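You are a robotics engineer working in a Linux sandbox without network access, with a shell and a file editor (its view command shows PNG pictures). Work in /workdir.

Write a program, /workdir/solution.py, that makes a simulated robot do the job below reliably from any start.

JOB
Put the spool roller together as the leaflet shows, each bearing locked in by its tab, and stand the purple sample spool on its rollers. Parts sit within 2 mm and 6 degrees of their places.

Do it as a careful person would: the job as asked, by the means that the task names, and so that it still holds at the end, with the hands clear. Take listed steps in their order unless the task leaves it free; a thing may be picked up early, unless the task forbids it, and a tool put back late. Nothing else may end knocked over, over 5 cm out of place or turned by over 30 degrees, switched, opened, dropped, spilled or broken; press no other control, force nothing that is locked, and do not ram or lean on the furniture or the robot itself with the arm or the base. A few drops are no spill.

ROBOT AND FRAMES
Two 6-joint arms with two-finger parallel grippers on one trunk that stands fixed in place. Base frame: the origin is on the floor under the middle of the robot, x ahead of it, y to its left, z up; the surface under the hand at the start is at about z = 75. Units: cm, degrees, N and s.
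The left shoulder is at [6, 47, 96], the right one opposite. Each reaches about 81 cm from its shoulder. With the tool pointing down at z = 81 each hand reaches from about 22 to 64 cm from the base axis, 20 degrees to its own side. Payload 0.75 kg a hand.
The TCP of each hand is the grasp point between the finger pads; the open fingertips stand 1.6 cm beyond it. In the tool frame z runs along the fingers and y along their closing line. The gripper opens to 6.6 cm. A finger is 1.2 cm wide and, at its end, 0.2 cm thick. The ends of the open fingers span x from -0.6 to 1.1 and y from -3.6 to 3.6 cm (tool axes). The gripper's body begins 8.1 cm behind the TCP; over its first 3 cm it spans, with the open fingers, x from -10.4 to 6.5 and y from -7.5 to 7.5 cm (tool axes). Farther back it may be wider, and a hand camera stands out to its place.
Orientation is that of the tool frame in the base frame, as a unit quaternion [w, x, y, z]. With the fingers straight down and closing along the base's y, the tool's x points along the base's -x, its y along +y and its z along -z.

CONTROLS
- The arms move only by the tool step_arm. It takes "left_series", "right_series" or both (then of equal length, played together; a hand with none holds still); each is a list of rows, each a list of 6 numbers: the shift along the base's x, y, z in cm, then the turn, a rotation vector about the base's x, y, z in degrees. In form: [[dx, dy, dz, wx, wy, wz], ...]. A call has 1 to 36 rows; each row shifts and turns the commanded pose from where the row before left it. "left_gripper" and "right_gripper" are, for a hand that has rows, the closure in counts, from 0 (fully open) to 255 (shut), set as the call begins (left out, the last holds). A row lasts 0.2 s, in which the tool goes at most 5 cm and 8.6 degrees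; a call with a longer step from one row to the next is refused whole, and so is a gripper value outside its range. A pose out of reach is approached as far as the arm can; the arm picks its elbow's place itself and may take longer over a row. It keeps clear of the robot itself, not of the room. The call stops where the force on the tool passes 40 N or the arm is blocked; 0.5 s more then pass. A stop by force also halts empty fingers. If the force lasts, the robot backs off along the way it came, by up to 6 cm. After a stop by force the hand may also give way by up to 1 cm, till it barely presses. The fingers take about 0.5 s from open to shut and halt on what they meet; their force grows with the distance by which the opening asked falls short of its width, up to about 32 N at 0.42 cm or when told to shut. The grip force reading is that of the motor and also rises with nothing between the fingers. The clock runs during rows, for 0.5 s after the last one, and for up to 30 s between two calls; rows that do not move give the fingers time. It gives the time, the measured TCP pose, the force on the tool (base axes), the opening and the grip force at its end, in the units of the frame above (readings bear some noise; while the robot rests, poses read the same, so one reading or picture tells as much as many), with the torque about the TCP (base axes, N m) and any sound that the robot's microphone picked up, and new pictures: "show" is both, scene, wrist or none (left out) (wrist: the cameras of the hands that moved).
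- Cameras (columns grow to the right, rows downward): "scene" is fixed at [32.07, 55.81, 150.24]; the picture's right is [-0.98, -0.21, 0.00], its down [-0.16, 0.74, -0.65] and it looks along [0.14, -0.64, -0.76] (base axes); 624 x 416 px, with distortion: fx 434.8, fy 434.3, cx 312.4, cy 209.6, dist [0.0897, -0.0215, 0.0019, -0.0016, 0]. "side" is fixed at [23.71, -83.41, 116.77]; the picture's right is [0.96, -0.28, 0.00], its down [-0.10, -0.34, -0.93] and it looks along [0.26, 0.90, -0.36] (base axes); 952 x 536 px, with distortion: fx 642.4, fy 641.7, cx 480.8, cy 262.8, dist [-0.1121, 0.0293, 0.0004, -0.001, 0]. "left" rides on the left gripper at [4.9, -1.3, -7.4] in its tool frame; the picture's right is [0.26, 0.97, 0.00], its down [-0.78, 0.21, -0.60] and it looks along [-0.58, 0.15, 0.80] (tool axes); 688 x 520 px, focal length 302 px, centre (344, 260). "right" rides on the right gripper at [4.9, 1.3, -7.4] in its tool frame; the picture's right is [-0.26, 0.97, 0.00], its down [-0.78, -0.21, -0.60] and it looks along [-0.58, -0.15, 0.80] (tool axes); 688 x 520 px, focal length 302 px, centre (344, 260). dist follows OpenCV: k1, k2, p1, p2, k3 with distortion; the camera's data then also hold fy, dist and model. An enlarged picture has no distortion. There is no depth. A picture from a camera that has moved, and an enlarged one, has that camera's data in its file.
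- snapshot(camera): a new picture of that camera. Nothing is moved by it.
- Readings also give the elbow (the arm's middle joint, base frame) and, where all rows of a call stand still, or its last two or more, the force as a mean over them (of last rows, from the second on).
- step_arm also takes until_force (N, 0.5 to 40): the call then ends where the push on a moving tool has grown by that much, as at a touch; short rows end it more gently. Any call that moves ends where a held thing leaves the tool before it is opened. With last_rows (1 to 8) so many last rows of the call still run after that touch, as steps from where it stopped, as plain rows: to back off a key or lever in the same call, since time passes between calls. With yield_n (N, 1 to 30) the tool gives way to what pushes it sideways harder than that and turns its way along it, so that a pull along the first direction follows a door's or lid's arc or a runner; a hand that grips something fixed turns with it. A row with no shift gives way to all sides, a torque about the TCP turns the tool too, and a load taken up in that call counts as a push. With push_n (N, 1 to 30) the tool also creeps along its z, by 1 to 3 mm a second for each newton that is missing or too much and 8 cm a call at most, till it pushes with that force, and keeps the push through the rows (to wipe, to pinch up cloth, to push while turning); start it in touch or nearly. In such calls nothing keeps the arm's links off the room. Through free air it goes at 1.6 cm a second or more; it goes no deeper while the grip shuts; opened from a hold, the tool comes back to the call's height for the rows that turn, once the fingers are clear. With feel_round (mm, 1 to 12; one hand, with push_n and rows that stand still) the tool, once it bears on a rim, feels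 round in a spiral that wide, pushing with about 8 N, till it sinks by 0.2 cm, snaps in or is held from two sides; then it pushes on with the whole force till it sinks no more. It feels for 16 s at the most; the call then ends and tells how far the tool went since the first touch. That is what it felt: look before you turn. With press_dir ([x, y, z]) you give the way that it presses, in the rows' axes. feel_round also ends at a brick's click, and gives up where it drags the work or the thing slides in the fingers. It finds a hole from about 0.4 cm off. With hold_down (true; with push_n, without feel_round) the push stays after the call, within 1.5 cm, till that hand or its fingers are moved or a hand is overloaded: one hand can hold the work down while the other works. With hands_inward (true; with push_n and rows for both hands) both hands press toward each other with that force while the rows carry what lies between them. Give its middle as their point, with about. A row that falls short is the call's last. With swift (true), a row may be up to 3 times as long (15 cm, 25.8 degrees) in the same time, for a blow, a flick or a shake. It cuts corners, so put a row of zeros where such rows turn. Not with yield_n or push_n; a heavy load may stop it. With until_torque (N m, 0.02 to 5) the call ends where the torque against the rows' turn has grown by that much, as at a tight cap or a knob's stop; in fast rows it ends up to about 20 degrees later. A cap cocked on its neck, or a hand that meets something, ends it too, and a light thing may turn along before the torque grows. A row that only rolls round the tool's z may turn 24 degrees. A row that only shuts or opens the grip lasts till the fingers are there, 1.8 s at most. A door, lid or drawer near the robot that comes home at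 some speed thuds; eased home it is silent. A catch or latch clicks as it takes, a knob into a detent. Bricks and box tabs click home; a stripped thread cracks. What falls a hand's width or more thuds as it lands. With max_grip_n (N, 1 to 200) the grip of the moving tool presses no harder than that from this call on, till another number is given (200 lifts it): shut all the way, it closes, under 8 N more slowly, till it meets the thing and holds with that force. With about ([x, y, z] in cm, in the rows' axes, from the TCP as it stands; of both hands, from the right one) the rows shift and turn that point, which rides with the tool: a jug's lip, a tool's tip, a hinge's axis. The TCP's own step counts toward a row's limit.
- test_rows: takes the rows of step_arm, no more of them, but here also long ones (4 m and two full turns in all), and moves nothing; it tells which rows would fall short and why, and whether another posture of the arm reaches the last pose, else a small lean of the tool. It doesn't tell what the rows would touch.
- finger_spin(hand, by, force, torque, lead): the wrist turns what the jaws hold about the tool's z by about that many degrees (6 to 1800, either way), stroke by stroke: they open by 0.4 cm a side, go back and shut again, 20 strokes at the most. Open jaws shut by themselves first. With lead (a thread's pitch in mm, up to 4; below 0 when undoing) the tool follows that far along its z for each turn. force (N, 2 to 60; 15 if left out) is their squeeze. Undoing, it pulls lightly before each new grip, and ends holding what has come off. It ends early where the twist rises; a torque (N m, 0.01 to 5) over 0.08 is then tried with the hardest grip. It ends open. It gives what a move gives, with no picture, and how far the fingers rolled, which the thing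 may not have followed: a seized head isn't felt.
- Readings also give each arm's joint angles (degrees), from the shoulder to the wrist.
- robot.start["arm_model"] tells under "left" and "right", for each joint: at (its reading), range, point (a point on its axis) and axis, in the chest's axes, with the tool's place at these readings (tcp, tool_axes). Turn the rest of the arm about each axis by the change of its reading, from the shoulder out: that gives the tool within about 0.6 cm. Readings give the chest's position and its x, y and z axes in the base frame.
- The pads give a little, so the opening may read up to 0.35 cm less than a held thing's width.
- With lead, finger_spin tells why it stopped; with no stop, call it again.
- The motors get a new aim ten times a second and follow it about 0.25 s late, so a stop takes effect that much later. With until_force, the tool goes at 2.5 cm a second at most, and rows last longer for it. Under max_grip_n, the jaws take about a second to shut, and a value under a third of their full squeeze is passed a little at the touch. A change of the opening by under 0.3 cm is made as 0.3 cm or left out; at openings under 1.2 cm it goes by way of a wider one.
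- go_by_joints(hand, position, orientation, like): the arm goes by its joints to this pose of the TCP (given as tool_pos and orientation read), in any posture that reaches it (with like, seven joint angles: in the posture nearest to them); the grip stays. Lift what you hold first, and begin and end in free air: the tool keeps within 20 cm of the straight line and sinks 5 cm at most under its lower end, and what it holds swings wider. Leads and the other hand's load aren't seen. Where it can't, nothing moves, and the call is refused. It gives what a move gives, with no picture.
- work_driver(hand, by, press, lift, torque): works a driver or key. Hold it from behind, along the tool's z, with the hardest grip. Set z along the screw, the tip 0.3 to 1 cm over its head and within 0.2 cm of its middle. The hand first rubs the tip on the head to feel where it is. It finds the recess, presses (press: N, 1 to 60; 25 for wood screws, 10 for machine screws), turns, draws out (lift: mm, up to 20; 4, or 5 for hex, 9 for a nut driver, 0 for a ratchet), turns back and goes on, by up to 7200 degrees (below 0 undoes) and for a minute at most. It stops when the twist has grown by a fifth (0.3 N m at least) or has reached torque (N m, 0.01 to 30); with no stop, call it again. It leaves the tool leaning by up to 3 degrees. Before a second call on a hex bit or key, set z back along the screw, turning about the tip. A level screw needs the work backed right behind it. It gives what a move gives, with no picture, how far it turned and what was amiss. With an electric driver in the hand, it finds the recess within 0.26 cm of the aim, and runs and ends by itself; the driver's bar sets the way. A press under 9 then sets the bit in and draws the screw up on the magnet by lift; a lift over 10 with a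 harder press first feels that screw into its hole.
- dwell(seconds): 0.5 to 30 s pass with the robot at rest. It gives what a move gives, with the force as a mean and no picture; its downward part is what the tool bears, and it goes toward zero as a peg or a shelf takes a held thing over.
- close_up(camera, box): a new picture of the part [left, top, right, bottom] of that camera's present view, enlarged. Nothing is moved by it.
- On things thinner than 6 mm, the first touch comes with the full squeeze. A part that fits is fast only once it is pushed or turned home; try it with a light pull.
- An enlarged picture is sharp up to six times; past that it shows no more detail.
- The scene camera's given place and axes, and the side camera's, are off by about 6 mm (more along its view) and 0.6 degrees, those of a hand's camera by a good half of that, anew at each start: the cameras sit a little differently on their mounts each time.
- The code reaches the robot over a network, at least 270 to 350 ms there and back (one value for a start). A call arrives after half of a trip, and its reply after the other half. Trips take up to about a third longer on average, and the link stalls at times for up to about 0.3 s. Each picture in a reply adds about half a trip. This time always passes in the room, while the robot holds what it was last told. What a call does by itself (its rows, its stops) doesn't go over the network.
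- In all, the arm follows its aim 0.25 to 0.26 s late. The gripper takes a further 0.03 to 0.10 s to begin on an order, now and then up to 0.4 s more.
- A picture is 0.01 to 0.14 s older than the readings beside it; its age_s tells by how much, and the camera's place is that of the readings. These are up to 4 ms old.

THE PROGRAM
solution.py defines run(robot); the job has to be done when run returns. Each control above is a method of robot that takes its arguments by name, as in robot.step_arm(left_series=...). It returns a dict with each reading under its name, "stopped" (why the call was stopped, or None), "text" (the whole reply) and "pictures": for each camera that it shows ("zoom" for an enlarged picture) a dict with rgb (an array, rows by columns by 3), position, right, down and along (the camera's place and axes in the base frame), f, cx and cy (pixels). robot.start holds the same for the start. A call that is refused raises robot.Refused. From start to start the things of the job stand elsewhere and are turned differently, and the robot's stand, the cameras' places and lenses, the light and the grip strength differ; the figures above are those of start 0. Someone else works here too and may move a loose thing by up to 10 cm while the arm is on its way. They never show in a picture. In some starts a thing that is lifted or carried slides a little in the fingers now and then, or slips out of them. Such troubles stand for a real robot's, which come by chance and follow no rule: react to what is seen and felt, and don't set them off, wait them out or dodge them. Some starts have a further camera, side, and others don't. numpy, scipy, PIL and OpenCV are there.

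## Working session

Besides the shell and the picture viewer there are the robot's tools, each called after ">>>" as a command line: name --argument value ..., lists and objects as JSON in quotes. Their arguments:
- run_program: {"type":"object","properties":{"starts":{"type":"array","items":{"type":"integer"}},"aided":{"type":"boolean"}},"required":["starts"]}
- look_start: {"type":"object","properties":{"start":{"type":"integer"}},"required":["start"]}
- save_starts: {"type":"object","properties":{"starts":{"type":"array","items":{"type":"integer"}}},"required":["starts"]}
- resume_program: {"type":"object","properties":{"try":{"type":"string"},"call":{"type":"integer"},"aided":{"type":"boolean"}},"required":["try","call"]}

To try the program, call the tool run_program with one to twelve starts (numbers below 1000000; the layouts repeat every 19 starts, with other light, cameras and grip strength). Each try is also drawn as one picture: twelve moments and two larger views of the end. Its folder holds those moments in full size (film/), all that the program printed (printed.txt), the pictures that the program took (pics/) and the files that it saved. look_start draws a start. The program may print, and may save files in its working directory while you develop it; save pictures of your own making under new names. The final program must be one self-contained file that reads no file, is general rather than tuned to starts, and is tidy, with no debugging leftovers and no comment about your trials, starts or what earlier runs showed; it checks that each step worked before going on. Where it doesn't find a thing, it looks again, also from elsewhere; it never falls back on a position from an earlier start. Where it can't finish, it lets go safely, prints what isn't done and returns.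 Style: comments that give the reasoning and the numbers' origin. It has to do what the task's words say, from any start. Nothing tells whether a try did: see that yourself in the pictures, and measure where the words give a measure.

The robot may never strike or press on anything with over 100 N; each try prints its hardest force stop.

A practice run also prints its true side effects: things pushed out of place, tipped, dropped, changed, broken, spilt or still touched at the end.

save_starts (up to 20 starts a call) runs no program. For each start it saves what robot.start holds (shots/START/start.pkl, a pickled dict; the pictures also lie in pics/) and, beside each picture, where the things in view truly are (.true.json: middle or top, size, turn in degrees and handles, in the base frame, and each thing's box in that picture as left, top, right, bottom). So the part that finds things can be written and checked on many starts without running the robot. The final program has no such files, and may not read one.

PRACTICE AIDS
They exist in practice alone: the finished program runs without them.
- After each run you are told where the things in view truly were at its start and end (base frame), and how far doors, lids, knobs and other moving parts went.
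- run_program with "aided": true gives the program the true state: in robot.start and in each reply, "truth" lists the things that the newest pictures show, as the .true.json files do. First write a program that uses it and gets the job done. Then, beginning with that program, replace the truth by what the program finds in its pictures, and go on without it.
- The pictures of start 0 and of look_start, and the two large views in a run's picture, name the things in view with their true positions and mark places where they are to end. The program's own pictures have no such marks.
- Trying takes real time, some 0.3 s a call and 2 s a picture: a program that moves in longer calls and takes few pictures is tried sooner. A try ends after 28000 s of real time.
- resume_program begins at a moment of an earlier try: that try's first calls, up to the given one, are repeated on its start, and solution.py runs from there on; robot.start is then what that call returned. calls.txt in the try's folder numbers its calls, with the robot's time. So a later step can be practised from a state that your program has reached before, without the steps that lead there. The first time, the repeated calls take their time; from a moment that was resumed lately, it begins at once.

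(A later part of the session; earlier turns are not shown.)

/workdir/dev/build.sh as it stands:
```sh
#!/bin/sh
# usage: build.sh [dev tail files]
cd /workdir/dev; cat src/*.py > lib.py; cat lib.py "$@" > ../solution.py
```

```bash
cd /workdir/dev; cp -r src src_bak14; ./build.sh; cat src/10_geo.py src/70_cell.py
```

```text
"""Put the spool roller together as the leaflet shows, and stand the sample spool on its rollers.

The parts fit with less than a millimetre of play, while the arms' readings are off by several
millimetres and degrees and their joints are soft. So the program
  1. calibrates both arms against the two side frames, as the hand cameras see them,
  2. finds each part by laying the edges of its model on enlarged pictures,
  3. chooses arm and grasp by reach and clearance, and relays a part that no one grasp serves,
  4. measures the part in the fingers and its place just before they meet, and feels the rest,
  5. checks the part in a picture before it goes on, and takes a failed step up again.

Units are cm, degrees and N. A pose is a 4 x 4 matrix, in the robot's axes unless said otherwise;
"base" always means the roller's base plate. A nudge is a shift and a rotation vector: six numbers.
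"""
import collections
import contextlib
import copy
import functools
import itertools
import math

import cv2
import numpy as np
from scipy.ndimage import gaussian_filter1d
from scipy.spatial import ConvexHull

# -------------------------------------------------------------------------------------------- Poses

X, Y, UP = np.eye(3)
RAD = math.pi / 180


def rot(vector):
    """The rotation matrix of a rotation vector."""
    return cv2.Rodrigues(np.asarray(vector, float) * RAD)[0]


def rotvec(R):
    """The rotation vector of a rotation matrix."""
    return cv2.Rodrigues(np.ascontiguousarray(R))[0].ravel() / RAD


def pose(turn=(0, 0, 0), at=(0, 0, 0)):
    """A pose from a rotation (matrix or vector) and a place."""
    T = np.eye(4)
    T[:3, :3] = turn if np.ndim(turn) == 2 else rot(turn)
    T[:3, 3] = at
    return T


def inv(T):
    return pose(T[:3, :3].T, -T[:3, :3].T @ T[:3, 3])


def carry(T, points):
    """Points given in the axes of T, in the outer axes."""
    return np.asarray(points) @ T[:3, :3].T + T[:3, 3]


def nudge(T, step):
    """T shifted by step[:3] and turned in place by step[3:], both along the outer axes."""
    return pose(rot(step[3:]) @ T[:3, :3], T[:3, 3] + step[:3])


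def apart(T, T0):
    """The nudge that takes T0 to T."""
    return np.concatenate([T[:3, 3] - T0[:3, 3], rotvec(T[:3, :3] @ T0[:3, :3].T)])


def shifted(T, by):
    return pose(T[:3, :3], T[:3, 3] + by)


def back_off(T, by):
    """A tool pose drawn back along the fingers."""
    return T @ pose(at=(0, 0, -by))


def about(pivot, turn):
    """The motion that turns about a point."""
    return pose(turn, pivot) @ pose(at=np.negative(pivot))


def level(T, z):
    """T set upright at that height, with its heading kept."""
    return pose((0, 0, math.atan2(T[1, 0], T[0, 0]) / RAD), (*T[:2, 3], z))


def unit(v):
    return v / (np.linalg.norm(v, axis=-1, keepdims=True) + 1e-12)


def norm(v):
    return float(np.linalg.norm(v))


def angle(a, b):
    return math.acos(np.clip(unit(a) @ unit(b), -1, 1)) / RAD


def spread(sigmas, T=None, pivot=None):
    """The covariance of a nudge of T, from deviations along and about the axes of pivot."""
    cov = np.diag(np.square(sigmas, dtype=float))
    if T is None:
        return cov
    pivot = T if pivot is None else pivot
    A = np.kron(np.eye(2), pivot[:3, :3])
    A[:3, 3:] = np.cross(pivot[:3, :3].T, T[:3, 3] - pivot[:3, 3]).T * RAD
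    return A @ cov @ A.T


def blurred(info, cov):
    """What is left of an information matrix once an error of covariance cov is added."""
    return info - info @ np.linalg.solve(info + np.linalg.inv(cov), info)


def fuse(expected, cov, seen, info):
    """Weigh a pose seen against one expected; gives the result and their misfit in deviations."""
    miss = apart(seen, expected)
    step = np.linalg.solve(np.linalg.inv(cov) + info, info @ miss)
    return nudge(expected, step), math.sqrt(max(0.0, miss @ blurred(info, cov) @ miss))


# ------------------------------------------------------------------------------ Looking and finding

class Failed(Exception):
    """A step did not work."""


class Bench:
    """Both arms and what is known of the things on the bench: moving, looking and finding."""

    def __init__(self, robot):
        self.robot = robot
        self.arms = self.left, self.right = Arm(robot, 'left'), Arm(robot, 'right')
        self.things, self.trays, self.walls = [], [], [(TRUNK, np.eye(4))]

    def all(self, kind):
        return [thing for thing in self.things if thing.kind is kind]

    def other(self, arm):
        return self.right if arm is self.left else self.left

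    def bodies(self, *without):
        """All obstacles as (shape, pose), but for these things and those in the hands."""
        skip = [*without] + [arm.held for arm in self.arms]
        fixtures = [(shape, tray @ T) for tray, members in zip(self.trays, FIXTURES) for shape, T in members]
        return [(t.shape, t.T) for t in self.things if t not in skip] + fixtures + self.walls

    def floor(self, point, kind):
        """The height of what lies under such a part at a point: the base, a tray, or else the bench."""
        if kind is not BASE and any(np.abs(carry(inv(base.T), point)[:2]).max() < 6.5 for base in self.all(BASE)):
            return TABLE + BASE_TOP
        inside = [np.abs(carry(inv(tray), point)[:2] - (0, TRAY_Y)) < (10, 16.5) for tray in self.trays]
        return TRAY_FLOOR if not self.trays or np.all(inside, axis=1).any() else TABLE

    def front(self):
        """The trays' near edge; the bench ends 2 cm before it."""
        return min([tray[0, 3] for tray in self.trays] or [23]) - 10.2

    def travel(self, arm, goal, alone=True):
        """Go up, across by the joints and down to goal, no higher than clearance needs; an empty hand opens."""
        other = self.other(arm)
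        # Hands that are 45 cm apart can't meet with their bodies or forearms.
        if alone and norm(other.tool[:2, 3] - goal[:2, 3]) < 45:
            self.park(other)
        start, others = arm.tool, self.bodies() + other.body(other.tool, other.gap)
        gap, ways = arm.gap if arm.held else OPEN, []
        for height in min(start[2, 3], goal[2, 3]) + np.array([0, 2, 4, 7, 10, 14, 19, 25]):
            high_start, high_goal = (shifted(T, UP * max(0, height - T[2, 3])) for T in (start, goal))
            a, b = arm.joints_for(high_start), arm.joints_for(high_goal)
            n = math.ceil(max(np.abs(b - a).max() / 8, norm(high_goal[:3, 3] - high_start[:3, 3]) / 2, 1))
            path = arm.line(high_start) if high_start[2, 3] > start[2, 3] else []
            path += [a + (b - a) * (i + 1) / n for i in range(n)]
            path += arm.line(goal, high_goal) if high_goal[2, 3] > goal[2, 3] else []
            short = 0.0
            for T in map(arm.tool_at, path):
                # The arm trails its aim by a good centimetre at speed; near the ends it is slow.
                wanted = min(1.5, 0.3 * norm(T[:3, 3] - start[:3, 3]), 0.3 * norm(T[:3, 3] - goal[:3, 3]))
                short += wanted - clearance(arm.body(T, gap), others, wanted) if wanted > 0.1 else 0
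            ways.append((short, path))
            if short < 0.01:
                break
        path = min(ways, key=lambda way: way[0])[1]
        # A row may be 5 cm long; a load goes more gently.
        arm.follow(path, 3.0 if arm.held else 4.0, rest=3, gap=None if arm.held else OPEN)

    def park(self, arm):
        """Take a hand to its own side, high over the bench and clear of all that the other one does."""
        goal = pose(DOWN, (27, 36 * arm.side, 103))
        if norm(arm.tool[:3, 3] - goal[:3, 3]) > 3:
            self.travel(arm, goal, alone=False)

    def view(self, arm, target, way, distance):
        """Bring the camera to about that way and distance from target; gives False if the arm can't."""
        # The target is to show 6 cm beyond the TCP, where the fingers hide nothing.
        eye = arm.mount[:3, 3]
        line = unit(np.array([PAD_X, 0, 6.0]) - eye)
        poses = []
        for yaw, pitch, roll in itertools.product(range(-180, 180, 20), range(-30, 51, 10), (-25, 0, 25)):
            R = rot((0, 0, yaw)) @ rot((0, -pitch, 0)) @ rot((roll, 0, 0)) @ DOWN
            T = pose(R, target - R @ (eye + line * distance))
            off = angle(-R @ line, way)
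            if off < 35 and T[2, 3] > TABLE + 10:
                poses.append((off + 0.1 * abs(roll) + 0.04 * np.abs(arm.joints_for(T) - arm.q).max(), T))
        others = self.bodies()
        for _, T in sorted(poses, key=lambda p: p[0]):
            if arm.room(T) > 2 and clearance(arm.body(T, OPEN), others, 3) >= 3:
                self.travel(arm, T)
                return True
        return False

    def blockers(self, arm, picture, *without):
        """What may hide a thing from this arm's camera."""
        other = self.other(arm)
        return picture.fingers + self.bodies(*without) + other.body(other.tool, other.gap)

    def rested(self, kind, picture, fit, others):
        """A pose seen, made exact by the floor that the part rests on, unless it leans on something."""
        T, info, share = fit
        middle = carry(T, kind.shape.centre)
        resting = kind.settled(T, self.floor(middle, kind))
        fused, misfit = fuse(resting, spread([2, 2, 0.07, 1, 1, 20]), T, info)
        if misfit < 4:
            return fused
        # Distance is what a picture tells worst: try the pose on the floor that lies on the same sight line.
        low = carry(resting, kind.shape.centre)
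        resting = shifted(resting, picture.on_level(picture.project(middle), low[2]) - low)
        fitted, _, fitting = picture.fit(kind.shape, resting, spread([0.3, 0.3, 0.003, 0.1, 0.1, 5]), others, 6, kind)
        as_good = (fitting > share - 0.08 and picture.shows(kind, fitted, fitting, others, 0.35)
                   and not kind.overlaps(fitted, others))
        if as_good or (middle[2] < low[2] - 0.5 and share < 0.85):
            return fitted
        # It leans, then; but it does not reach under its floor.
        foot = min(carry(T, kind.shape.points), key=lambda point: point[2])
        sunk = max(0, self.floor(foot, kind) - foot[2])
        return shifted(T, picture.on_level(picture.project(middle), middle[2] + sunk) - middle)

    def look(self, arm, thing, reach, picture=None):
        """Find a loose thing again within reach of where it was, from where the arm is."""
        kind = thing.kind
        picture = picture or arm.picture(thing.centre, kind.shape.radius + 0.3 + reach)
        others = self.blockers(arm, picture, thing)
        guesses = [about(thing.centre, (0, 0, yaw)) @ T for yaw in (0, -10, 10)
                   for T in (thing.T, kind.settled(thing.T, self.floor(thing.centre, kind)))]
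        T, _, share = fit = picture.match(kind, guesses, reach, others)
        if not picture.shows(kind, T, share, others, 0.35):
            return False
        thing.T = self.rested(kind, picture, fit, others)
        if kind is BASE and picture.right_way_round(T, others) < 0:
            thing.T = thing.T @ FLIPS[1]
        return True

    def look_round(self, arm, thing):
        """Find a thing again, and its tray and neighbours, which the fingers have to pass."""
        picture = arm.picture(thing.centre, thing.shape.radius + 4)
        for i, (tray, members) in enumerate(zip(self.trays, FIXTURES)):
            # The trays are loose, and slip by up to 4 mm when a frame is drawn out of its holder.
            if norm(carry(tray, (0, TRAY_Y, 0)) - thing.centre) < 15:
                holders = joined(TAB, [member for member in members if member[0] is not TRAY])
                others = picture.fingers + [(t.shape, t.T) for t in self.things]
                T, info, share = picture.match(holders, [tray], 0.8, others, 1)
                if share > 0.6:
                    self.trays[i] = level(fuse(tray, spread([0.4, 0.4, 0.05, 0.3, 0.3, 1]), T, info)[0], TRAY_FLOOR)
        for near in self.things:
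            gap = norm(near.centre - thing.centre) - thing.shape.radius - near.shape.radius
            if near is not thing and near.seat is None and gap < 2:
                self.look(arm, near, 0.8, picture)
        return self.look(arm, thing, 1.2)

    def vantage(self, arm, T, shape, U, enough, *without):
        """T, or a pose beside it, from which the camera sees enough of a shape at U past fingers and load."""
        other, gap, seen = self.other(arm), arm.gap if arm.held else OPEN, []
        others = self.bodies() + other.body(other.tool, other.gap)
        for by in [(0, 0, 0)] + [(*p, r / 3) for r in (3, 6, 9) for p in polygon(0, r, 8)]:
            V = shifted(T, by)
            if not seen or (arm.room(V) > 0 and clearance(arm.body(V, gap), others, 0.7) >= 0.7):
                hiding = arm.fingers(V, gap) + arm.load(V) + self.bodies(*without)
                seen.append((View(V @ arm.mount).in_view(shape, U, hiding), V))
                if seen[-1][0] > enough:
                    break
        return max(seen, key=lambda s: s[0])[1]

    def recognise(self, arm, kind, poses, reach):
        """Take an enlarged picture of a likely place, and note the part if it is there."""
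        picture = arm.picture(carry(poses[0], kind.shape.centre), kind.shape.radius + reach)
        others = self.blockers(arm, picture)
        T, _, share = fit = picture.match(kind, poses, reach, others)
        if kind is BASE and share > 0.6:
            # The base is all but square, and a search can't tell its sides apart.
            T = picture.best_fit(kind, [T, T @ pose((0, 0, 90))], [LOOSE], others)[0]
            votes = picture.right_way_round(T, others)
            if not votes:
                return None
            T, _, share = fit = picture.best_fit(kind, [T @ FLIPS[votes < 0]], [LOOSE], others)
        if not picture.shows(kind, T, share, others, {BEARING: 0.55, SPOOL: 0.45}.get(kind, 0.65)):
            return None
        # The floor of the room can pass for a seal or a frame, but its colour does not end at the outline.
        spill = picture.spill(kind, T, others)
        if (kind is BEARING and spill > 0.28) or (kind is FRAME and spill > 0.2 and share < 0.85):
            return None
        T = self.rested(kind, picture, fit, others) if self.trays else T
        # A part that lines up with a known one of its kind is that one, seen again.
        beyond = 2 * carry(T, kind.inside) - picture.camera[:3, 3]
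        if (picture.hidden(beyond, [(t.shape, t.T) for t in self.all(kind)]).mean() > 0.35
                or kind.overlaps(T, [(t.shape, t.T) for t in self.things])):
            return None
        self.things.append(Thing(kind, T))
        return self.things[-1]

    def scan(self, arm, target, kinds, radius, leaning):
        """Look for the missing parts of these kinds in a picture round target; with leaning, also for such as lean."""
        picture = arm.picture(target, radius)
        hands = self.blockers(arm, picture, *self.things)
        for kind in self.missing(kinds):
            # The trays are found by the frames, which stand upright in their holders till they are taken.
            rests = kind.rests + kind.leanings * leaning if self.trays else kind.rests[:1]
            # The spool's colour may show at its rim alone; all others have theirs near the middle.
            reach = kind.shape.radius * (1 if kind is SPOOL else 0.6) + 0.4
            for pixel in picture.candidates(kind):
                floor = self.floor(picture.on_level(pixel, TABLE + BASE_TOP + kind.height / 2), kind)
                middle = picture.on_level(pixel, floor + kind.height / 2)
                # What leans on the assembly may show in front of it.
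                known = [(t.shape, t.T) for t in self.things if not leaning or t.kind is kind or t.seat is None]
                # The floor of the room, in front of the bench, is reddish too.
                if (not self.missing([kind]) or (middle[0] < self.front() - 2 and kind is not SPOOL)
                        or norm((middle - target)[:2]) > radius or picture.hidden(middle[None], known + hands)[0]):
                    continue
                others = self.blockers(arm, picture)
                T, _, share = picture.match(kind, picture.sighted(kind, middle, floor, rests), reach, others)
                # A hint is enough here, as the enlarged picture decides.
                if (share > 0.55 and picture.in_view(kind.shape, T, others) > 0.3
                        and picture.coloured(kind, T, others) > (0.1 if kind.painted else 0.45)):
                    poses = picture.sighted(kind, carry(T, kind.shape.centre), floor, rests)
                    self.recognise(arm, kind, [T] + poses, 0.3 * kind.shape.radius + 0.5)

    def missing(self, kinds=PARTS):
        """Those of the kinds of which fewer parts are known than the leaflet lists."""
        return [kind for kind in kinds if len(self.all(kind)) < PARTS[kind]]

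    def hunt(self, kinds, targets, radius=13, distance=30, rounds=4):
        """Look at these places, from a new side in each round, till no part of these kinds is missing."""
        for turn, target in itertools.product(range(rounds), targets):
            if not self.missing(kinds):
                break
            for arm in sorted(self.arms, key=lambda arm: (bool(arm.held), norm(target - arm.shoulder))):
                if self.view(arm, target, arm.sight(target, (-45, 135, 10, 80)[turn], 25), distance):
                    self.scan(arm, target, kinds, radius, leaning=turn > 0)
                    break
        return not self.missing(kinds)

    def find_again(self, thing):
        """Hunt for a thing that is not where it was: there first, then in wider and wider rings."""
        self.things.remove(thing)
        middle, known = np.r_[thing.centre[:2], TABLE + 1], list(self.things)
        # A picture covers 13 cm round its target, and someone may have moved the thing by 10.
        for radius, count in ((0, 1), (9, 4), (20, 8)):
            targets = [np.maximum(middle + np.r_[p, 0], (self.front() + 4, -99, 0)) for p in polygon(0, radius, count)]
            if self.hunt([thing.kind], targets, rounds=2):
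                found = min((t for t in self.things if t not in known), key=lambda t: norm(t.centre - middle))
                thing.T = found.T
                self.things[self.things.index(found)] = thing
                return
        raise Failed(f'a {thing.kind.name} is not to be found')

    def calibrate(self):
        """Find the two frames, and from many views of them what each arm's readings are off by."""
        # Together these wide views cover all of the bench that the hands reach.
        places = ((42, 14), (42, -18), (50, 0), (34, 0), (42, 28), (42, -32))
        if not self.hunt([FRAME], [np.array([x, y, TABLE + 3.0]) for x, y in places], radius=22, distance=40):
            raise Failed('the two side frames are not to be found')
        frames = sorted(self.all(FRAME), key=lambda frame: -frame.centre[1])
        calibration, marks = Calibration(self.arms), {}
        # Views are (turn, tilt, distance). Eight with the hand turned and tilted in all ways fix an
        # arm's errors; two of the other arm's frame then put both arms into the same world.
        own = ((0, 30, 24), (50, 20, 19), (100, 40, 26), (75, 5, 22),
               (30, 50, 24), (-20, 10, 30), (-70, 25, 22), (-120, 10, 20))
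        across = ((0, 35, 36), (-30, 40, 40))
        for arm, frame, views in ((self.left, frames[0], own), (self.right, frames[1], own),
                                  (self.right, frames[0], across), (self.left, frames[1], across)):
            good = 0
            for turn, tilt, distance in views * 2:
                if good == len(views):
                    break
                if not self.view(arm, frame.centre, arm.sight(frame.centre, -turn, tilt), distance):
                    continue
                # Till two views are in, the hand's error of up to 6 degrees puts the frame 3 cm off.
                reach = 3.5 if good < 2 else 1.2
                picture = arm.picture(frame.centre, 5.3 + reach)
                turned = [about(frame.centre, (0, 0, yaw)) @ frame.T for yaw in (-10, -5, 0, 5, 10)]
                T, _, share = picture.match(FRAME, turned, reach, picture.fingers, 3)
                T, info, share = picture.fit(FRAME.shape, T, spread([1, 1, 1, 4, 4, 4]),
                                             picture.fingers + [(FRAME_HOLDER, T)], 5)
                if share < SURE:
                    before = frame.centre
                    self.find_again(frame)
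                    # A frame that someone has moved is a new mark.
                    if norm(frame.centre - before) > (4 if good < 2 else 1):
                        marks.pop(frame, None)
                    continue
                if frame not in marks:
                    marks[frame] = calibration.add_mark(FRAME.settled(T, TRAY_FLOOR))
                calibration.add_view(arm, marks[frame], picture.camera, T, info, spread([0.015] * 3 + [0.08] * 3))
                calibration.solve()
                for thing, mark in marks.items():
                    thing.T = calibration.marks[mark][0]
                good += 1
                if views is own and good in (6, 8):
                    self.view_fingers(arm, calibration, 3.0 if good == 6 else OPEN)
            if good < len(views) // 2:
                raise Failed(f'the {arm.name} camera has too few good views of a frame')
        self.trays = [level(frame.T, TRAY_FLOOR) for frame in frames]
        self.walls.append((CLUTTER, pose(at=(max(tray[0, 3] for tray in self.trays), 0, 0))))

    def view_fingers(self, arm, calibration, gap):
        """The fingertips in the picture tell where the camera sits on the hand."""
        if gap < OPEN:
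            arm.grip(gap)
        picture = arm.picture(carry(arm.tool, (0.3, 0, 0.6)), max(2.4, 0.375 * gap + 1))
        T, info, share = picture.fit(fingertips_shape(arm.gap), arm.tool, spread([0.15] * 3 + [0.4] * 3), reach=12)
        if share > 0.8:
            # So small a shape tells its place well, but hardly its turn.
            calibration.add_view(arm, None, picture.camera, T, info, spread([0.01, 0.01, 0.03, 0.4, 0.4, 0.4]))
            calibration.solve()

    def survey(self):
        """Find all parts that are missing: on the trays, and the base between them."""
        between = (self.trays[0][:3, 3] + self.trays[1][:3, 3]) / 2
        # Two pictures cover a tray. Only what is still missing then is sought from other sides, and farther off.
        for tray in self.trays[::-1]:
            self.hunt(PARTS, [carry(tray, (0, y, 1)) for y in (21, 9)], rounds=1)
        self.hunt([BASE], [between + (x, y, 1) for x, y in ((6, 0), (14, 0), (6, 7), (6, -7))], 18, 34)
        targets = [carry(tray, (0, y, 1)) for tray in self.trays[::-1] for y in (10, 22)]
        if not self.hunt(PARTS, targets):
            self.hunt(PARTS, [t + (x, 0, 0) for t in [between] + targets for x in (-9, 9)], rounds=2)
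        if self.missing():
            raise Failed('not to be found: ' + ', '.join(kind.name for kind in self.missing()))
```

```bash
cd /workdir/dev; cat src/80_plan.py src/85_hands.py
```

```text
# --------------------------------------------------------------------------- Choosing arm and grasp
# Choices are ranked by a cost (see Grasp); the weights only trade one comfort against another.

# From this far behind its grasp a part shows whole between the open fingers.
HOVER = 7.0
# The cost of what can't be done; it grows on from there by how far it is off.
BARRED = 100.0
# The base is dragged by this much at a time, and any other part shoved, and then sought again.
DRAG, SHOVE = 5.0, 2.4


def strain(arm, T):
    """How awkward a tool pose is: by its lean, the camera's slant and the room that the joints have left."""
    lean = angle(T[:3, 2], -UP)
    # The hand has to rise by 4 cm from there, and beyond a lean of 62 degrees its body meets the bench.
    room = min(arm.room(T), arm.room(shifted(T, 4 * UP)), 4 * (62 - lean)) if lean < 67 else -99
    if room < 0:
        return BARRED * (1 - room / 8)
    slant = angle(T[:3, :3] @ ((PAD_X, 0, 2) - arm.mount[:3, 3]), -UP)
    # Other things being equal, each arm keeps to its own side.
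    return (lean / 30) ** 2 + max(0, slant - 50) / 15 + 0.3 * max(0, 10 - room) - 0.02 * arm.side * T[1, 3] + 1


def crowding(arm, T, gap, others):
    """A cost for how near the hand comes to other things at T, and where it hovers behind that."""
    cost, back = 0.0, back_off(T, HOVER)
    # The fingertips are steered to a millimetre and may brush a thing; the bulk is known less exactly.
    for bodies, least, wanted in ((arm.fingers(T, gap), 0.04, 0.35), (arm.bulk(T), 0.3, 1.3),
                                  (arm.fingers(back, OPEN) + arm.bulk(back), 0.3, 1.0)):
        room = clearance(bodies, others, wanted)
        if room < least:
            return BARRED * (1 + (least - room) / (least + 0.12))
        cost += 3 * ((wanted - room) / (wanted - least)) ** 2
    return cost


def best_stance(arm, poses, grasp, others, limit=BARRED):
    """The cheapest way under limit to have a grasp on a part at one of the poses: (cost, index, turn)."""
    # Only hands that point down to within 63 degrees are worth a look.
    found = [(strain(arm, T @ turn @ grasp.pose), i, turn) for i, T in enumerate(poses) for turn in grasp.turns
             if T[2, :3] @ turn[:3, :3] @ grasp.pose[:3, 2] < -0.45]
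    best = (limit, None, None)
    for cost, i, turn in sorted(found, key=lambda f: f[0]):
        if cost >= best[0]:
            break
        cost += crowding(arm, poses[i] @ turn @ grasp.pose, grasp.gap, others)
        if cost < best[0]:
            best = (cost, i, turn)
    return best


Plan = collections.namedtuple('Plan', 'cost arm thing grasp')


def takes(bench, things, arms=None):
    """All ways to take one of the things, the cheapest first."""
    found = []
    for thing, arm in itertools.product(things, arms or bench.arms):
        others = bench.bodies(thing)
        for grasp in GRASPS[thing.kind]:
            cost, _, turn = best_stance(arm, [thing.T], grasp, others)
            if turn is not None:
                T = thing.T @ turn @ grasp.pose
                # What has been tried on this thing before, and so did not serve, comes last.
                cost += 3 * sum(norm(apart(T, tried)[3:]) < 10 for tried in thing.tried)
                cost += grasp.cost + 0.003 * np.abs(arm.joints_for(T) - arm.q).max()
                found.append(Plan(cost, arm, thing, grasp._replace(pose=turn @ grasp.pose)))
    return sorted(found, key=lambda take: take.cost)


def best_plan(bench, options, goals):
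    """The cheapest of these ways to take a thing with which it can be put at one of the goals, or None."""
    best, limit = None, BARRED
    for take in options:
        if take.cost >= limit:
            break
        others = bench.bodies(take.thing)
        cost, i, _ = best_stance(take.arm, goals, take.grasp, others, limit - take.cost)
        if i is not None:
            limit = take.cost + cost
            best = take._replace(cost=limit)
    return best


def free_spots(bench, thing):
    """Poses in which the thing could lie clear of all else: on the trays, or on the bench between them."""
    middle = (bench.trays[0][:3, 3] + bench.trays[1][:3, 3]) / 2
    # On a tray, two strips run between the rows of holders.
    places = [carry(tray, (x, y, 0)) for y in (3.1, 15) for x in (0, -3, 3, -6, 6) for tray in bench.trays[::-1]]
    places += [np.r_[middle[:2] + (x, y), TABLE] for x in (-2, -5, 2, 6, 10) for y in (-8.8, 8.8, 0, -3, 3)]
    # Till the rollers are in, the base's top is the widest free space.
    places += [carry(base.T, (x, y, BASE_TOP)) for base in bench.all(BASE) if thing.kind is FRAME
               for x in (0, -2, 2) for y in (0, -2, 2)]
    others, front = bench.bodies(thing), bench.front()
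    # It is tested lifted off its floor, which would else count as an obstacle.
    return [T for place in places for T in stood_at(place, thing.kind.layings, 30)
            if carry(T, thing.shape.skin)[:, 0].min() > front
            and clearance([(thing.shape, shifted(T, 0.45 * UP))], others, 0.4) >= 0.4]


def relay_plan(bench, things, goals):
    """Where no grasp suits both ends: a way to put a thing down so that one does, as (plan, spot)."""
    found = []
    for thing in things:
        options, now = takes(bench, [thing]), thing.T
        for spot in free_spots(bench, thing) if options else []:
            first = best_plan(bench, options, [spot])
            thing.T = thing.kind.settled(spot, carry(spot, thing.shape.skin)[:, 2].min())
            second = first and best_plan(bench, takes(bench, [thing]), goals)
            thing.T = now
            if second:
                found.append((first._replace(cost=first.cost + second.cost), spot))
            # The world doesn't wait, so the best of a few has to do.
            if len(found) >= 5:
                break
        if found:
            return min(found, key=lambda f: f[0].cost)
    return None, None


def hook_plan(bench, base, goal):
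    """How to drag the base a step toward the goal, as (arm, tool pose with the tips in a slot, way)."""
    others, found = bench.bodies(base), []
    straight = unit((goal[:3, 3] - base.T[:3, 3]) * (1, 1, 0))
    ways = [rot(turn * UP) @ straight for turn in (0, 20, -20, 40, -40, 60, -60, 80, -80)]
    # The straightest of the ways on which the base passes the trays.
    way = max(ways, key=lambda way: min(clearance([(base.shape, shifted(base.T, step * way + 0.8 * UP))], others, 0.5)
                                        for step in (DRAG / 2, DRAG)))
    for arm, x, y in itertools.product(bench.arms, (-4.4, -2.2, 0, 2.2, 4.4), (-SLOT_Y, SLOT_Y)):
        point = carry(base.T, (x, y, BASE_TOP - 0.2))
        # Hooked beside or behind its middle, the base would swing round.
        swinging = 2 * angle((point - base.T[:3, 3]) * (1, 1, 0), way) / 45
        for turn, lean, m in itertools.product((-25, 0, 25), (20, 35, 48, 56), (1, -1)):
            ahead = -arm.sight(point, turn, lean)
            T = grasp_pose(point, m * unit(np.cross(UP, ahead)), ahead, 0)
            found.append((swinging + strain(arm, T) + strain(arm, shifted(T, DRAG * way)), arm, T))
    for cost, arm, T in sorted(found, key=lambda f: f[0]):
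        if cost < BARRED and all(crowding(arm, shifted(T, step * way), 0, others) < 4 for step in (0, DRAG)):
            return arm, T, way
    raise Failed('the base is out of reach')


def shove_plan(bench, thing):
    """How to push a thing out of a tight place, as (arm, tool pose with the shut tips behind it, way)."""
    others, skin, found = bench.bodies(thing), carry(thing.T, thing.shape.skin), []
    # It is pushed near its top, so that one that stands on end falls over; nearer still, the tips pass over holders.
    for way, depth in itertools.product(lift('z', polygon(0, 1, 12), 0), (0.8, 0.35)):
        height = max(skin[:, 2].min() + 0.3, skin[:, 2].max() - depth)
        top = skin[skin[:, 2] > height] - thing.centre
        behind = top[np.abs(top @ np.cross(UP, way)) < 0.6] @ way
        if not len(behind) or skin[:, 0].min() + SHOVE * way[0] < bench.front():
            continue
        point = np.r_[(thing.centre + (behind.min() - 0.6) * way)[:2], height]
        room = sum(clearance([(thing.shape, shifted(thing.T, step * way + 0.45 * UP))], others, 1.5)
                   for step in (SHOVE / 2, SHOVE))
        for arm, turn, lean, m in itertools.product(bench.arms, (-30, 0, 30), (0, 20, 35, 50), (1, -1)):
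            ahead = -arm.sight(point, turn, lean)
            T = grasp_pose(point, m * unit(way - (way @ ahead) * ahead), ahead, 0)
            # Nearer to the robot there are more grasps; a push that has been tried comes last.
            cost = strain(arm, T) + strain(arm, shifted(T, SHOVE * way)) - 3 * room + 2 * way[0] - 3 * depth
            found.append((cost + 5 * sum(norm(apart(T, tried)[3:]) < 20 for tried in thing.tried), arm, T, way))
    for cost, arm, T, way in sorted(found, key=lambda f: f[0]):
        if cost < BARRED / 2 and all(crowding(arm, shifted(T, step * way), 0, others) < 6 for step in (0, SHOVE / 2)):
            if clearance(arm.fingers(T, 0), [(thing.shape, thing.T)]) > 0.1:
                return arm, T, way
    raise Failed(f'no finger reaches the {thing.kind.name}')


# -------------------------------------------------------------------------------------- The leaflet

# In a frame's axes (see frame_shape): the middle of a bearing on its cradle and in its pocket,
# the outer face of the rails, and the foot of a tab between them.
CRADLE_Y, BEARING_Y, RAILS_Y, TAB_Y, TAB_Z = 1.45, 0.2, 1.19, 0.75, 2.8


class Place:
    """Where a part belongs, in the base's axes; its anchors are the places of the parts that hold it."""

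    def __init__(self, kind, T, anchors):
        self.kind, self.T, self.anchors = kind, T, anchors
        # The part that has been put here, and whether a picture has still to show that it sits right.
        self.thing, self.unchecked = None, False

    @property
    def out(self):
        """How far out from the middle of its frame a bearing sits."""
        return CRADLE_Y + (inv(self.T) @ self.thing.seat)[1, 3]

    @property
    def home(self):
        """Whether the part is all the way in; a bearing that is 0.6 mm short still lets the tab pass."""
        return self.kind is not BEARING or self.out < BEARING_Y + 0.06


def leaflet(base):
    """The places of all parts, in the leaflet's order and in the groups that are built together."""
    frames = [Place(FRAME, flip @ pose(at=(0, SLOT_Y, SLOT_FLOOR)), [base]) for flip in FLIPS]
    rollers = [Place(ROLLER, pose(at=(x, 0, SLOT_FLOOR + SEAT_Z)), frames) for x in (-SEAT_X, SEAT_X)]
    # The two bearings of a roller are set on their cradles, and then pushed in together.
    bearings = [[Place(BEARING, frame.T @ pose(at=(m * x, CRADLE_Y, SEAT_Z)), [frame])
                 for frame, m in zip(frames, (1, -1))] for x in (-SEAT_X, SEAT_X)]
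    tabs = [Place(TAB, frame.T @ pose(at=(x, TAB_Y, TAB_Z)), [frame]) for frame in frames for x in (-SEAT_X, SEAT_X)]
    guide = Place(GUIDE, pose(at=(HOLE_X, 0, SLOT_FLOOR)), [base])
    # The spool's rims touch both rollers' bodies; its axis is then 7.37 cm from theirs, as measured.
    spool = Place(SPOOL, pose(at=(0, 0, SLOT_FLOOR + SEAT_Z + math.sqrt(7.37 ** 2 - SEAT_X ** 2))), frames + rollers)
    return [frames, rollers, *bearings, tabs, [guide], [spool]]


# ----------------------------------------------------------------------------------------- Handling

class Hands(Bench):
    """Taking a part, carrying it and letting it go."""

    def loose(self, kind):
        return [thing for thing in self.all(kind) if thing.seat is None]

    def fetch(self, kind, goals):
        """Take a loose part of this kind so that it can be put at one of the goals; gives the arm."""
        for arm in self.arms:
            # An empty hand needs under 0.3 degrees; more means that the robot's aim has strayed from ours.
            if np.abs(arm.sag).max() > 0.45:
                arm.take_aim()
                arm.sag = np.zeros(6)
        # A round may go to a drag, a shove, a relay, or a part that is no longer where it was.
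        for _ in range(8):
            if not self.loose(kind):
                self.survey()
            things = self.loose(kind)
            # One that lies where a part is to go would be in the way of the others.
            things = [thing for thing in things if any(norm(thing.centre - carry(T, kind.shape.centre))
                                                       < 2 * kind.shape.radius for T in goals)] or things
            plan, spot = best_plan(self, takes(self, things), goals), None
            if plan is None:
                plan, spot = relay_plan(self, things, goals)
            if plan is None and kind is BASE:
                self.drag(things[0], goals[0])
                continue
            if plan is None:
                # It may take two relays: the first lays it so that the second can stand it upright.
                plan, spot = relay_plan(self, things, [T for T in free_spots(self, things[0]) if T[2, 2] > 0.99])
            if plan is None:
                self.shove(things[0])
                continue
            plan = self.approach(plan, goals if spot is None else [spot])
            if plan:
                self.take(plan)
                if spot is None:
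                    return plan.arm
                self.put_down(plan.arm, [spot])
        raise Failed(f'the {kind.name} does not come to lie handily')

    def drag(self, base, goal):
        """Draw a base that no grasp reaches toward the goal, with the shut fingertips hooked into a slot."""
        arm, T, way = hook_plan(self, base, goal)
        self.travel(arm, back_off(T, HOVER))
        arm.move(shifted(T, 1.5 * UP), gap=0, rest=3)
        arm.glide(T)
        # The base slides at 3 N; as much again from above keeps the tips from riding out of the slot.
        play({arm: arm.pressing(shifted(T, DRAG * way), 3 * (way - UP), 15)})
        arm.press(np.zeros(3))
        arm.move(shifted(arm.tool, 4 * UP), speed=1)
        base.T = shifted(base.T, DRAG * way)
        self.find_again(base)

    def shove(self, thing):
        """Push a part that no grasp reaches, unless a new look shows that it lies otherwise than thought."""
        before = thing.T
        self.find_again(thing)
        if norm(thing.centre - carry(before, thing.shape.centre)) > 0.5:
            return
        arm, T, way = shove_plan(self, thing)
        thing.tried.append(T)
        self.travel(arm, back_off(T, HOVER))
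        arm.move(back_off(T, 1.5), gap=0, rest=3)
        arm.settle(back_off(T, 1.5))
        # In steps, and no farther once the hand lags by 5 mm, which is a push of some 5 N.
        for step in np.linspace(0, SHOVE, 5):
            arm.glide(shifted(T, step * way))
            if norm(carry(arm.tool, PAD) - carry(T, PAD) - step * way) > 0.5:
                break
        arm.move(back_off(shifted(arm.tool, -0.4 * way), 4), speed=1)
        self.find_again(thing)

    def approach(self, plan, goals):
        """Hover over the thing and look; gives the plan that suits what is seen there, or None."""
        arm, thing = plan.arm, plan.thing
        for _ in range(3):
            hover = back_off(thing.T @ plan.grasp.pose, HOVER)
            self.travel(arm, self.vantage(arm, hover, thing.shape, thing.T, 0.75, thing))
            if not self.look_round(arm, thing):
                before = thing.centre
                self.find_again(thing)
                if norm(thing.centre - before) > 0.6:
                    return None
            plan = best_plan(self, takes(self, [thing], [arm]), goals)
            # What is seen holds best for the posture that it was seen from, so a much turned hand looks anew.
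            if plan is None or norm(apart(thing.T @ plan.grasp.pose, arm.tool)[3:]) < 25:
                break
        return plan

    def take(self, plan):
        """Go in along the fingers, check that the part is still there, grip it and lift it clear."""
        _, arm, thing, grasp = plan
        T = thing.T @ grasp.pose
        thing.tried.append(T)
        if norm(arm.tool[:3, 3] - back_off(T, HOVER)[:3, 3]) > 2:
            self.travel(arm, back_off(T, HOVER))
        arm.grip(grasp.gap)
        arm.move(back_off(T, 2.2), speed=1.5)
        picture = arm.picture(thing.centre, thing.shape.radius + 0.8)
        others = self.blockers(arm, picture, thing)
        if (picture.coloured(thing.kind, thing.T, others, 1.0) < (0.1 if thing.kind.painted else 0.35)
                and picture.fit(thing.shape, thing.T, spread([0.1] * 3 + [1] * 3), others, 5)[2] < 0.8):
            raise Failed(f'the {thing.kind.name} is no longer there')
        for back in (1.0, 0):
            arm.move(back_off(T, back), speed=0.5, rest=1)
            arm.settle(back_off(T, back))
        # Three times the joints' scatter means that a finger stands on something.
        if norm(carry(arm.tool, PAD) - carry(T, PAD)) > 0.35:
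            raise Failed(f'the fingers do not get round the {thing.kind.name}')
        arm.grip(0)
        # The pads give by 0.8 mm on these hard parts; a wrong pair of faces is off by 3 mm or more.
        if abs(arm.gap + 0.08 - grasp.width) > 0.25:
            arm.grip(grasp.gap)
            raise Failed(f'the fingers shut to the wrong width for the {thing.kind.name}')
        # The pads centre and square the part; what is off along them stays.
        x, _, z, _, turn, _ = apart(inv(T) @ arm.tool, np.eye(4))
        arm.take_up(thing, grasp, inv(grasp.pose @ pose((0, turn, 0), (x, 0, z))))
        arm.move(shifted(arm.tool, 2.5 * UP), speed=0.6, learn=0.6)

    def see_hold(self, arm):
        """Measure how the part sits in the fingers; gives False if it has slid."""
        kind, shape = arm.held.kind, arm.held.shape
        picture = arm.picture(carry(arm.tool @ arm.hold, shape.centre), shape.radius + 0.8)
        T0, pads = arm.tool @ arm.hold, arm.tool @ pose(at=PAD)
        others = arm.fingers() + self.bodies()
        # A part can shift along the pads and turn about their closing line, and hardly else. The camera
        # looks along a tab and can't tell its turn or distance; those are known from when it was taken.
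        turning = np.array([2, 6, 2]) * (0.02 if kind is TAB else 1)

        def fit_from(turns, shifts):
            starts = [pads @ pose((0, turn, 0), (x, 0, z)) @ inv(pads) @ T0 for turn in turns for x, z in shifts]
            covs = [spread([give, 0.04, give, *turning], T0, pads) for give in (0.06, 0.2)]
            return picture.best_fit(kind, starts, covs, others)

        fit = fit_from([0], [(0, 0)] + [(-0.15, 0), (0.15, 0)] * (kind is TAB))
        # Between the fingers a part is in their shade, so fewer of its edges show than on a tray.
        if kind is not TAB and not picture.shows(kind, fit[0], fit[2] + 0.04, others, 0):
            slid = fit_from((0, -9, 9, -18, 18, -30, 30), ((0, 0), (-0.4, 0), (0.4, 0), (0, 0.5)))
            if picture.merit(kind, slid, others) > picture.merit(kind, fit, others) + 0.1:
                fit = slid
        T, info, share = fit
        least = 0.45 if kind is TAB or (kind is BEARING and picture.steely(T, others)) else 0.6
        if share < least or picture.coloured(kind, T, others, 1.0) < 0.3 * (not kind.painted):
            raise Failed(f'the {kind.name} does not show between the fingers')
        if kind is TAB:
            sight = np.r_[unit(pads[:3, 3] - picture.camera[:3, 3]), 0, 0, 0]
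            info = blurred(info, np.outer(sight, sight) + spread([0.03] * 6))
        # A part that slides goes down; for a tab that is felt later, on top of the frame.
        sinking = spread([0, 0, 0 if kind is TAB else 0.2, 0, 0, 0])
        fused, misfit = fuse(T0, spread([0.08, 0.04, 0.08, *turning * (1, 0.5, 1)], T0, pads) + sinking, T, info)
        arm.hold = inv(arm.tool) @ (fused if misfit < 4 or kind is TAB else T)
        # More than this calls for another pose of the hand.
        step = apart(arm.tool @ arm.hold, T0)
        return norm(step[:3]) < 0.5 and norm(step[3:]) < 8

    def bring(self, arm, goals, height):
        """Carry the held part to that height over the handiest of the goals; gives its index."""
        for _ in range(3):
            # With the part already in the hand, a stance that is barred by a hair is still worth a try.
            grasp = arm.grasp._replace(pose=inv(arm.hold))
            _, i, turn = best_stance(arm, goals, grasp, self.bodies(), 1.4 * BARRED)
            if i is None:
                raise Failed(f'the {arm.held.kind.name} sits badly in the fingers')
            arm.hold = arm.hold @ inv(turn)
            self.travel(arm, shifted(goals[i], height * UP) @ inv(arm.hold))
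            if self.see_hold(arm):
                return i
        raise Failed(f'the {arm.held.kind.name} keeps sliding')

    def let_go(self, arm):
        """Ease off, open as far as there is room, and draw back: the hand strays by up to 4 mm as it starts."""
        thing = arm.held
        arm.unload()
        # A bearing is hardly pressed on, and a slip of the hand could pull it off its cradle.
        if thing.kind is not BEARING:
            arm.press(np.zeros(3))
        T, others = arm.tool, self.bodies()
        # Fingers that are in a frame's slots must not open against it, or it would hang on them.
        gaps = [gap for gap in arm.grasp.gap + np.array([0.6, 1.2])
                if gap <= OPEN and clearance(arm.fingers(T, gap), arm.load(T)) > 0] + [arm.grasp.gap]
        arm.grip(max(gaps, key=lambda gap: 0.1 * gap + min(0.3, clearance(arm.fingers(T, gap), others))))
        arm.put_off()
        if thing.kind is BEARING:
            # Straight up, so that a finger that brushes it does not draw it off its cradle.
            arm.move(shifted(T, 2 * UP), speed=0.5, rest=0)
        arm.move(back_off(T, HOVER), speed=1.2)
        arm.grip(OPEN)

    def lower(self, arm, T):
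        """Set the held part down, with the tool at T; it aims 2.5 mm lower, so that the part surely rests."""
        thing = arm.held
        arm.move(shifted(T, 0.7 * UP), speed=1)
        arm.settle(shifted(T, 0.7 * UP))
        arm.glide(shifted(T, -0.25 * UP))
        self.let_go(arm)
        if not self.look(arm, thing, 1.2):
            self.find_again(thing)

    def put_down(self, arm, spots):
        """Put the held part at the handiest of these poses."""
        self.lower(arm, spots[self.bring(arm, spots, 2.5)] @ inv(arm.hold))

    def put_aside(self, arm):
        """Lay the held part at a free spot: in a way in which it rests, or else just as it hangs."""
        spots = free_spots(self, arm.held)
        try:
            return self.put_down(arm, spots)
        except Failed:
            if not arm.held:
                raise
        others = self.bodies()
        turns = [arm.tool[:3, :3]] + [rot(yaw * UP) @ DOWN for yaw in range(0, 360, 45)]
        for spot, R in itertools.product(spots, turns):
            low = min(carry(U, shape.skin)[:, 2].min() for shape, U in arm.fingers(pose(R)) + arm.load(pose(R)))
            middle, floor = carry(spot, arm.held.shape.centre), carry(spot, arm.held.shape.skin)[:, 2].min()
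            T = pose(R, np.r_[(middle - carry(pose(R) @ arm.hold, arm.held.shape.centre))[:2], floor - low])
            if arm.room(T) > 0 and clearance(arm.body(shifted(T, 0.5 * UP), arm.grasp.gap), others, 0.4) >= 0.4:
                self.travel(arm, shifted(T, 2.5 * UP))
                return self.lower(arm, T)
        raise Failed(f'there is no room to lay the {arm.held.kind.name} down')
```

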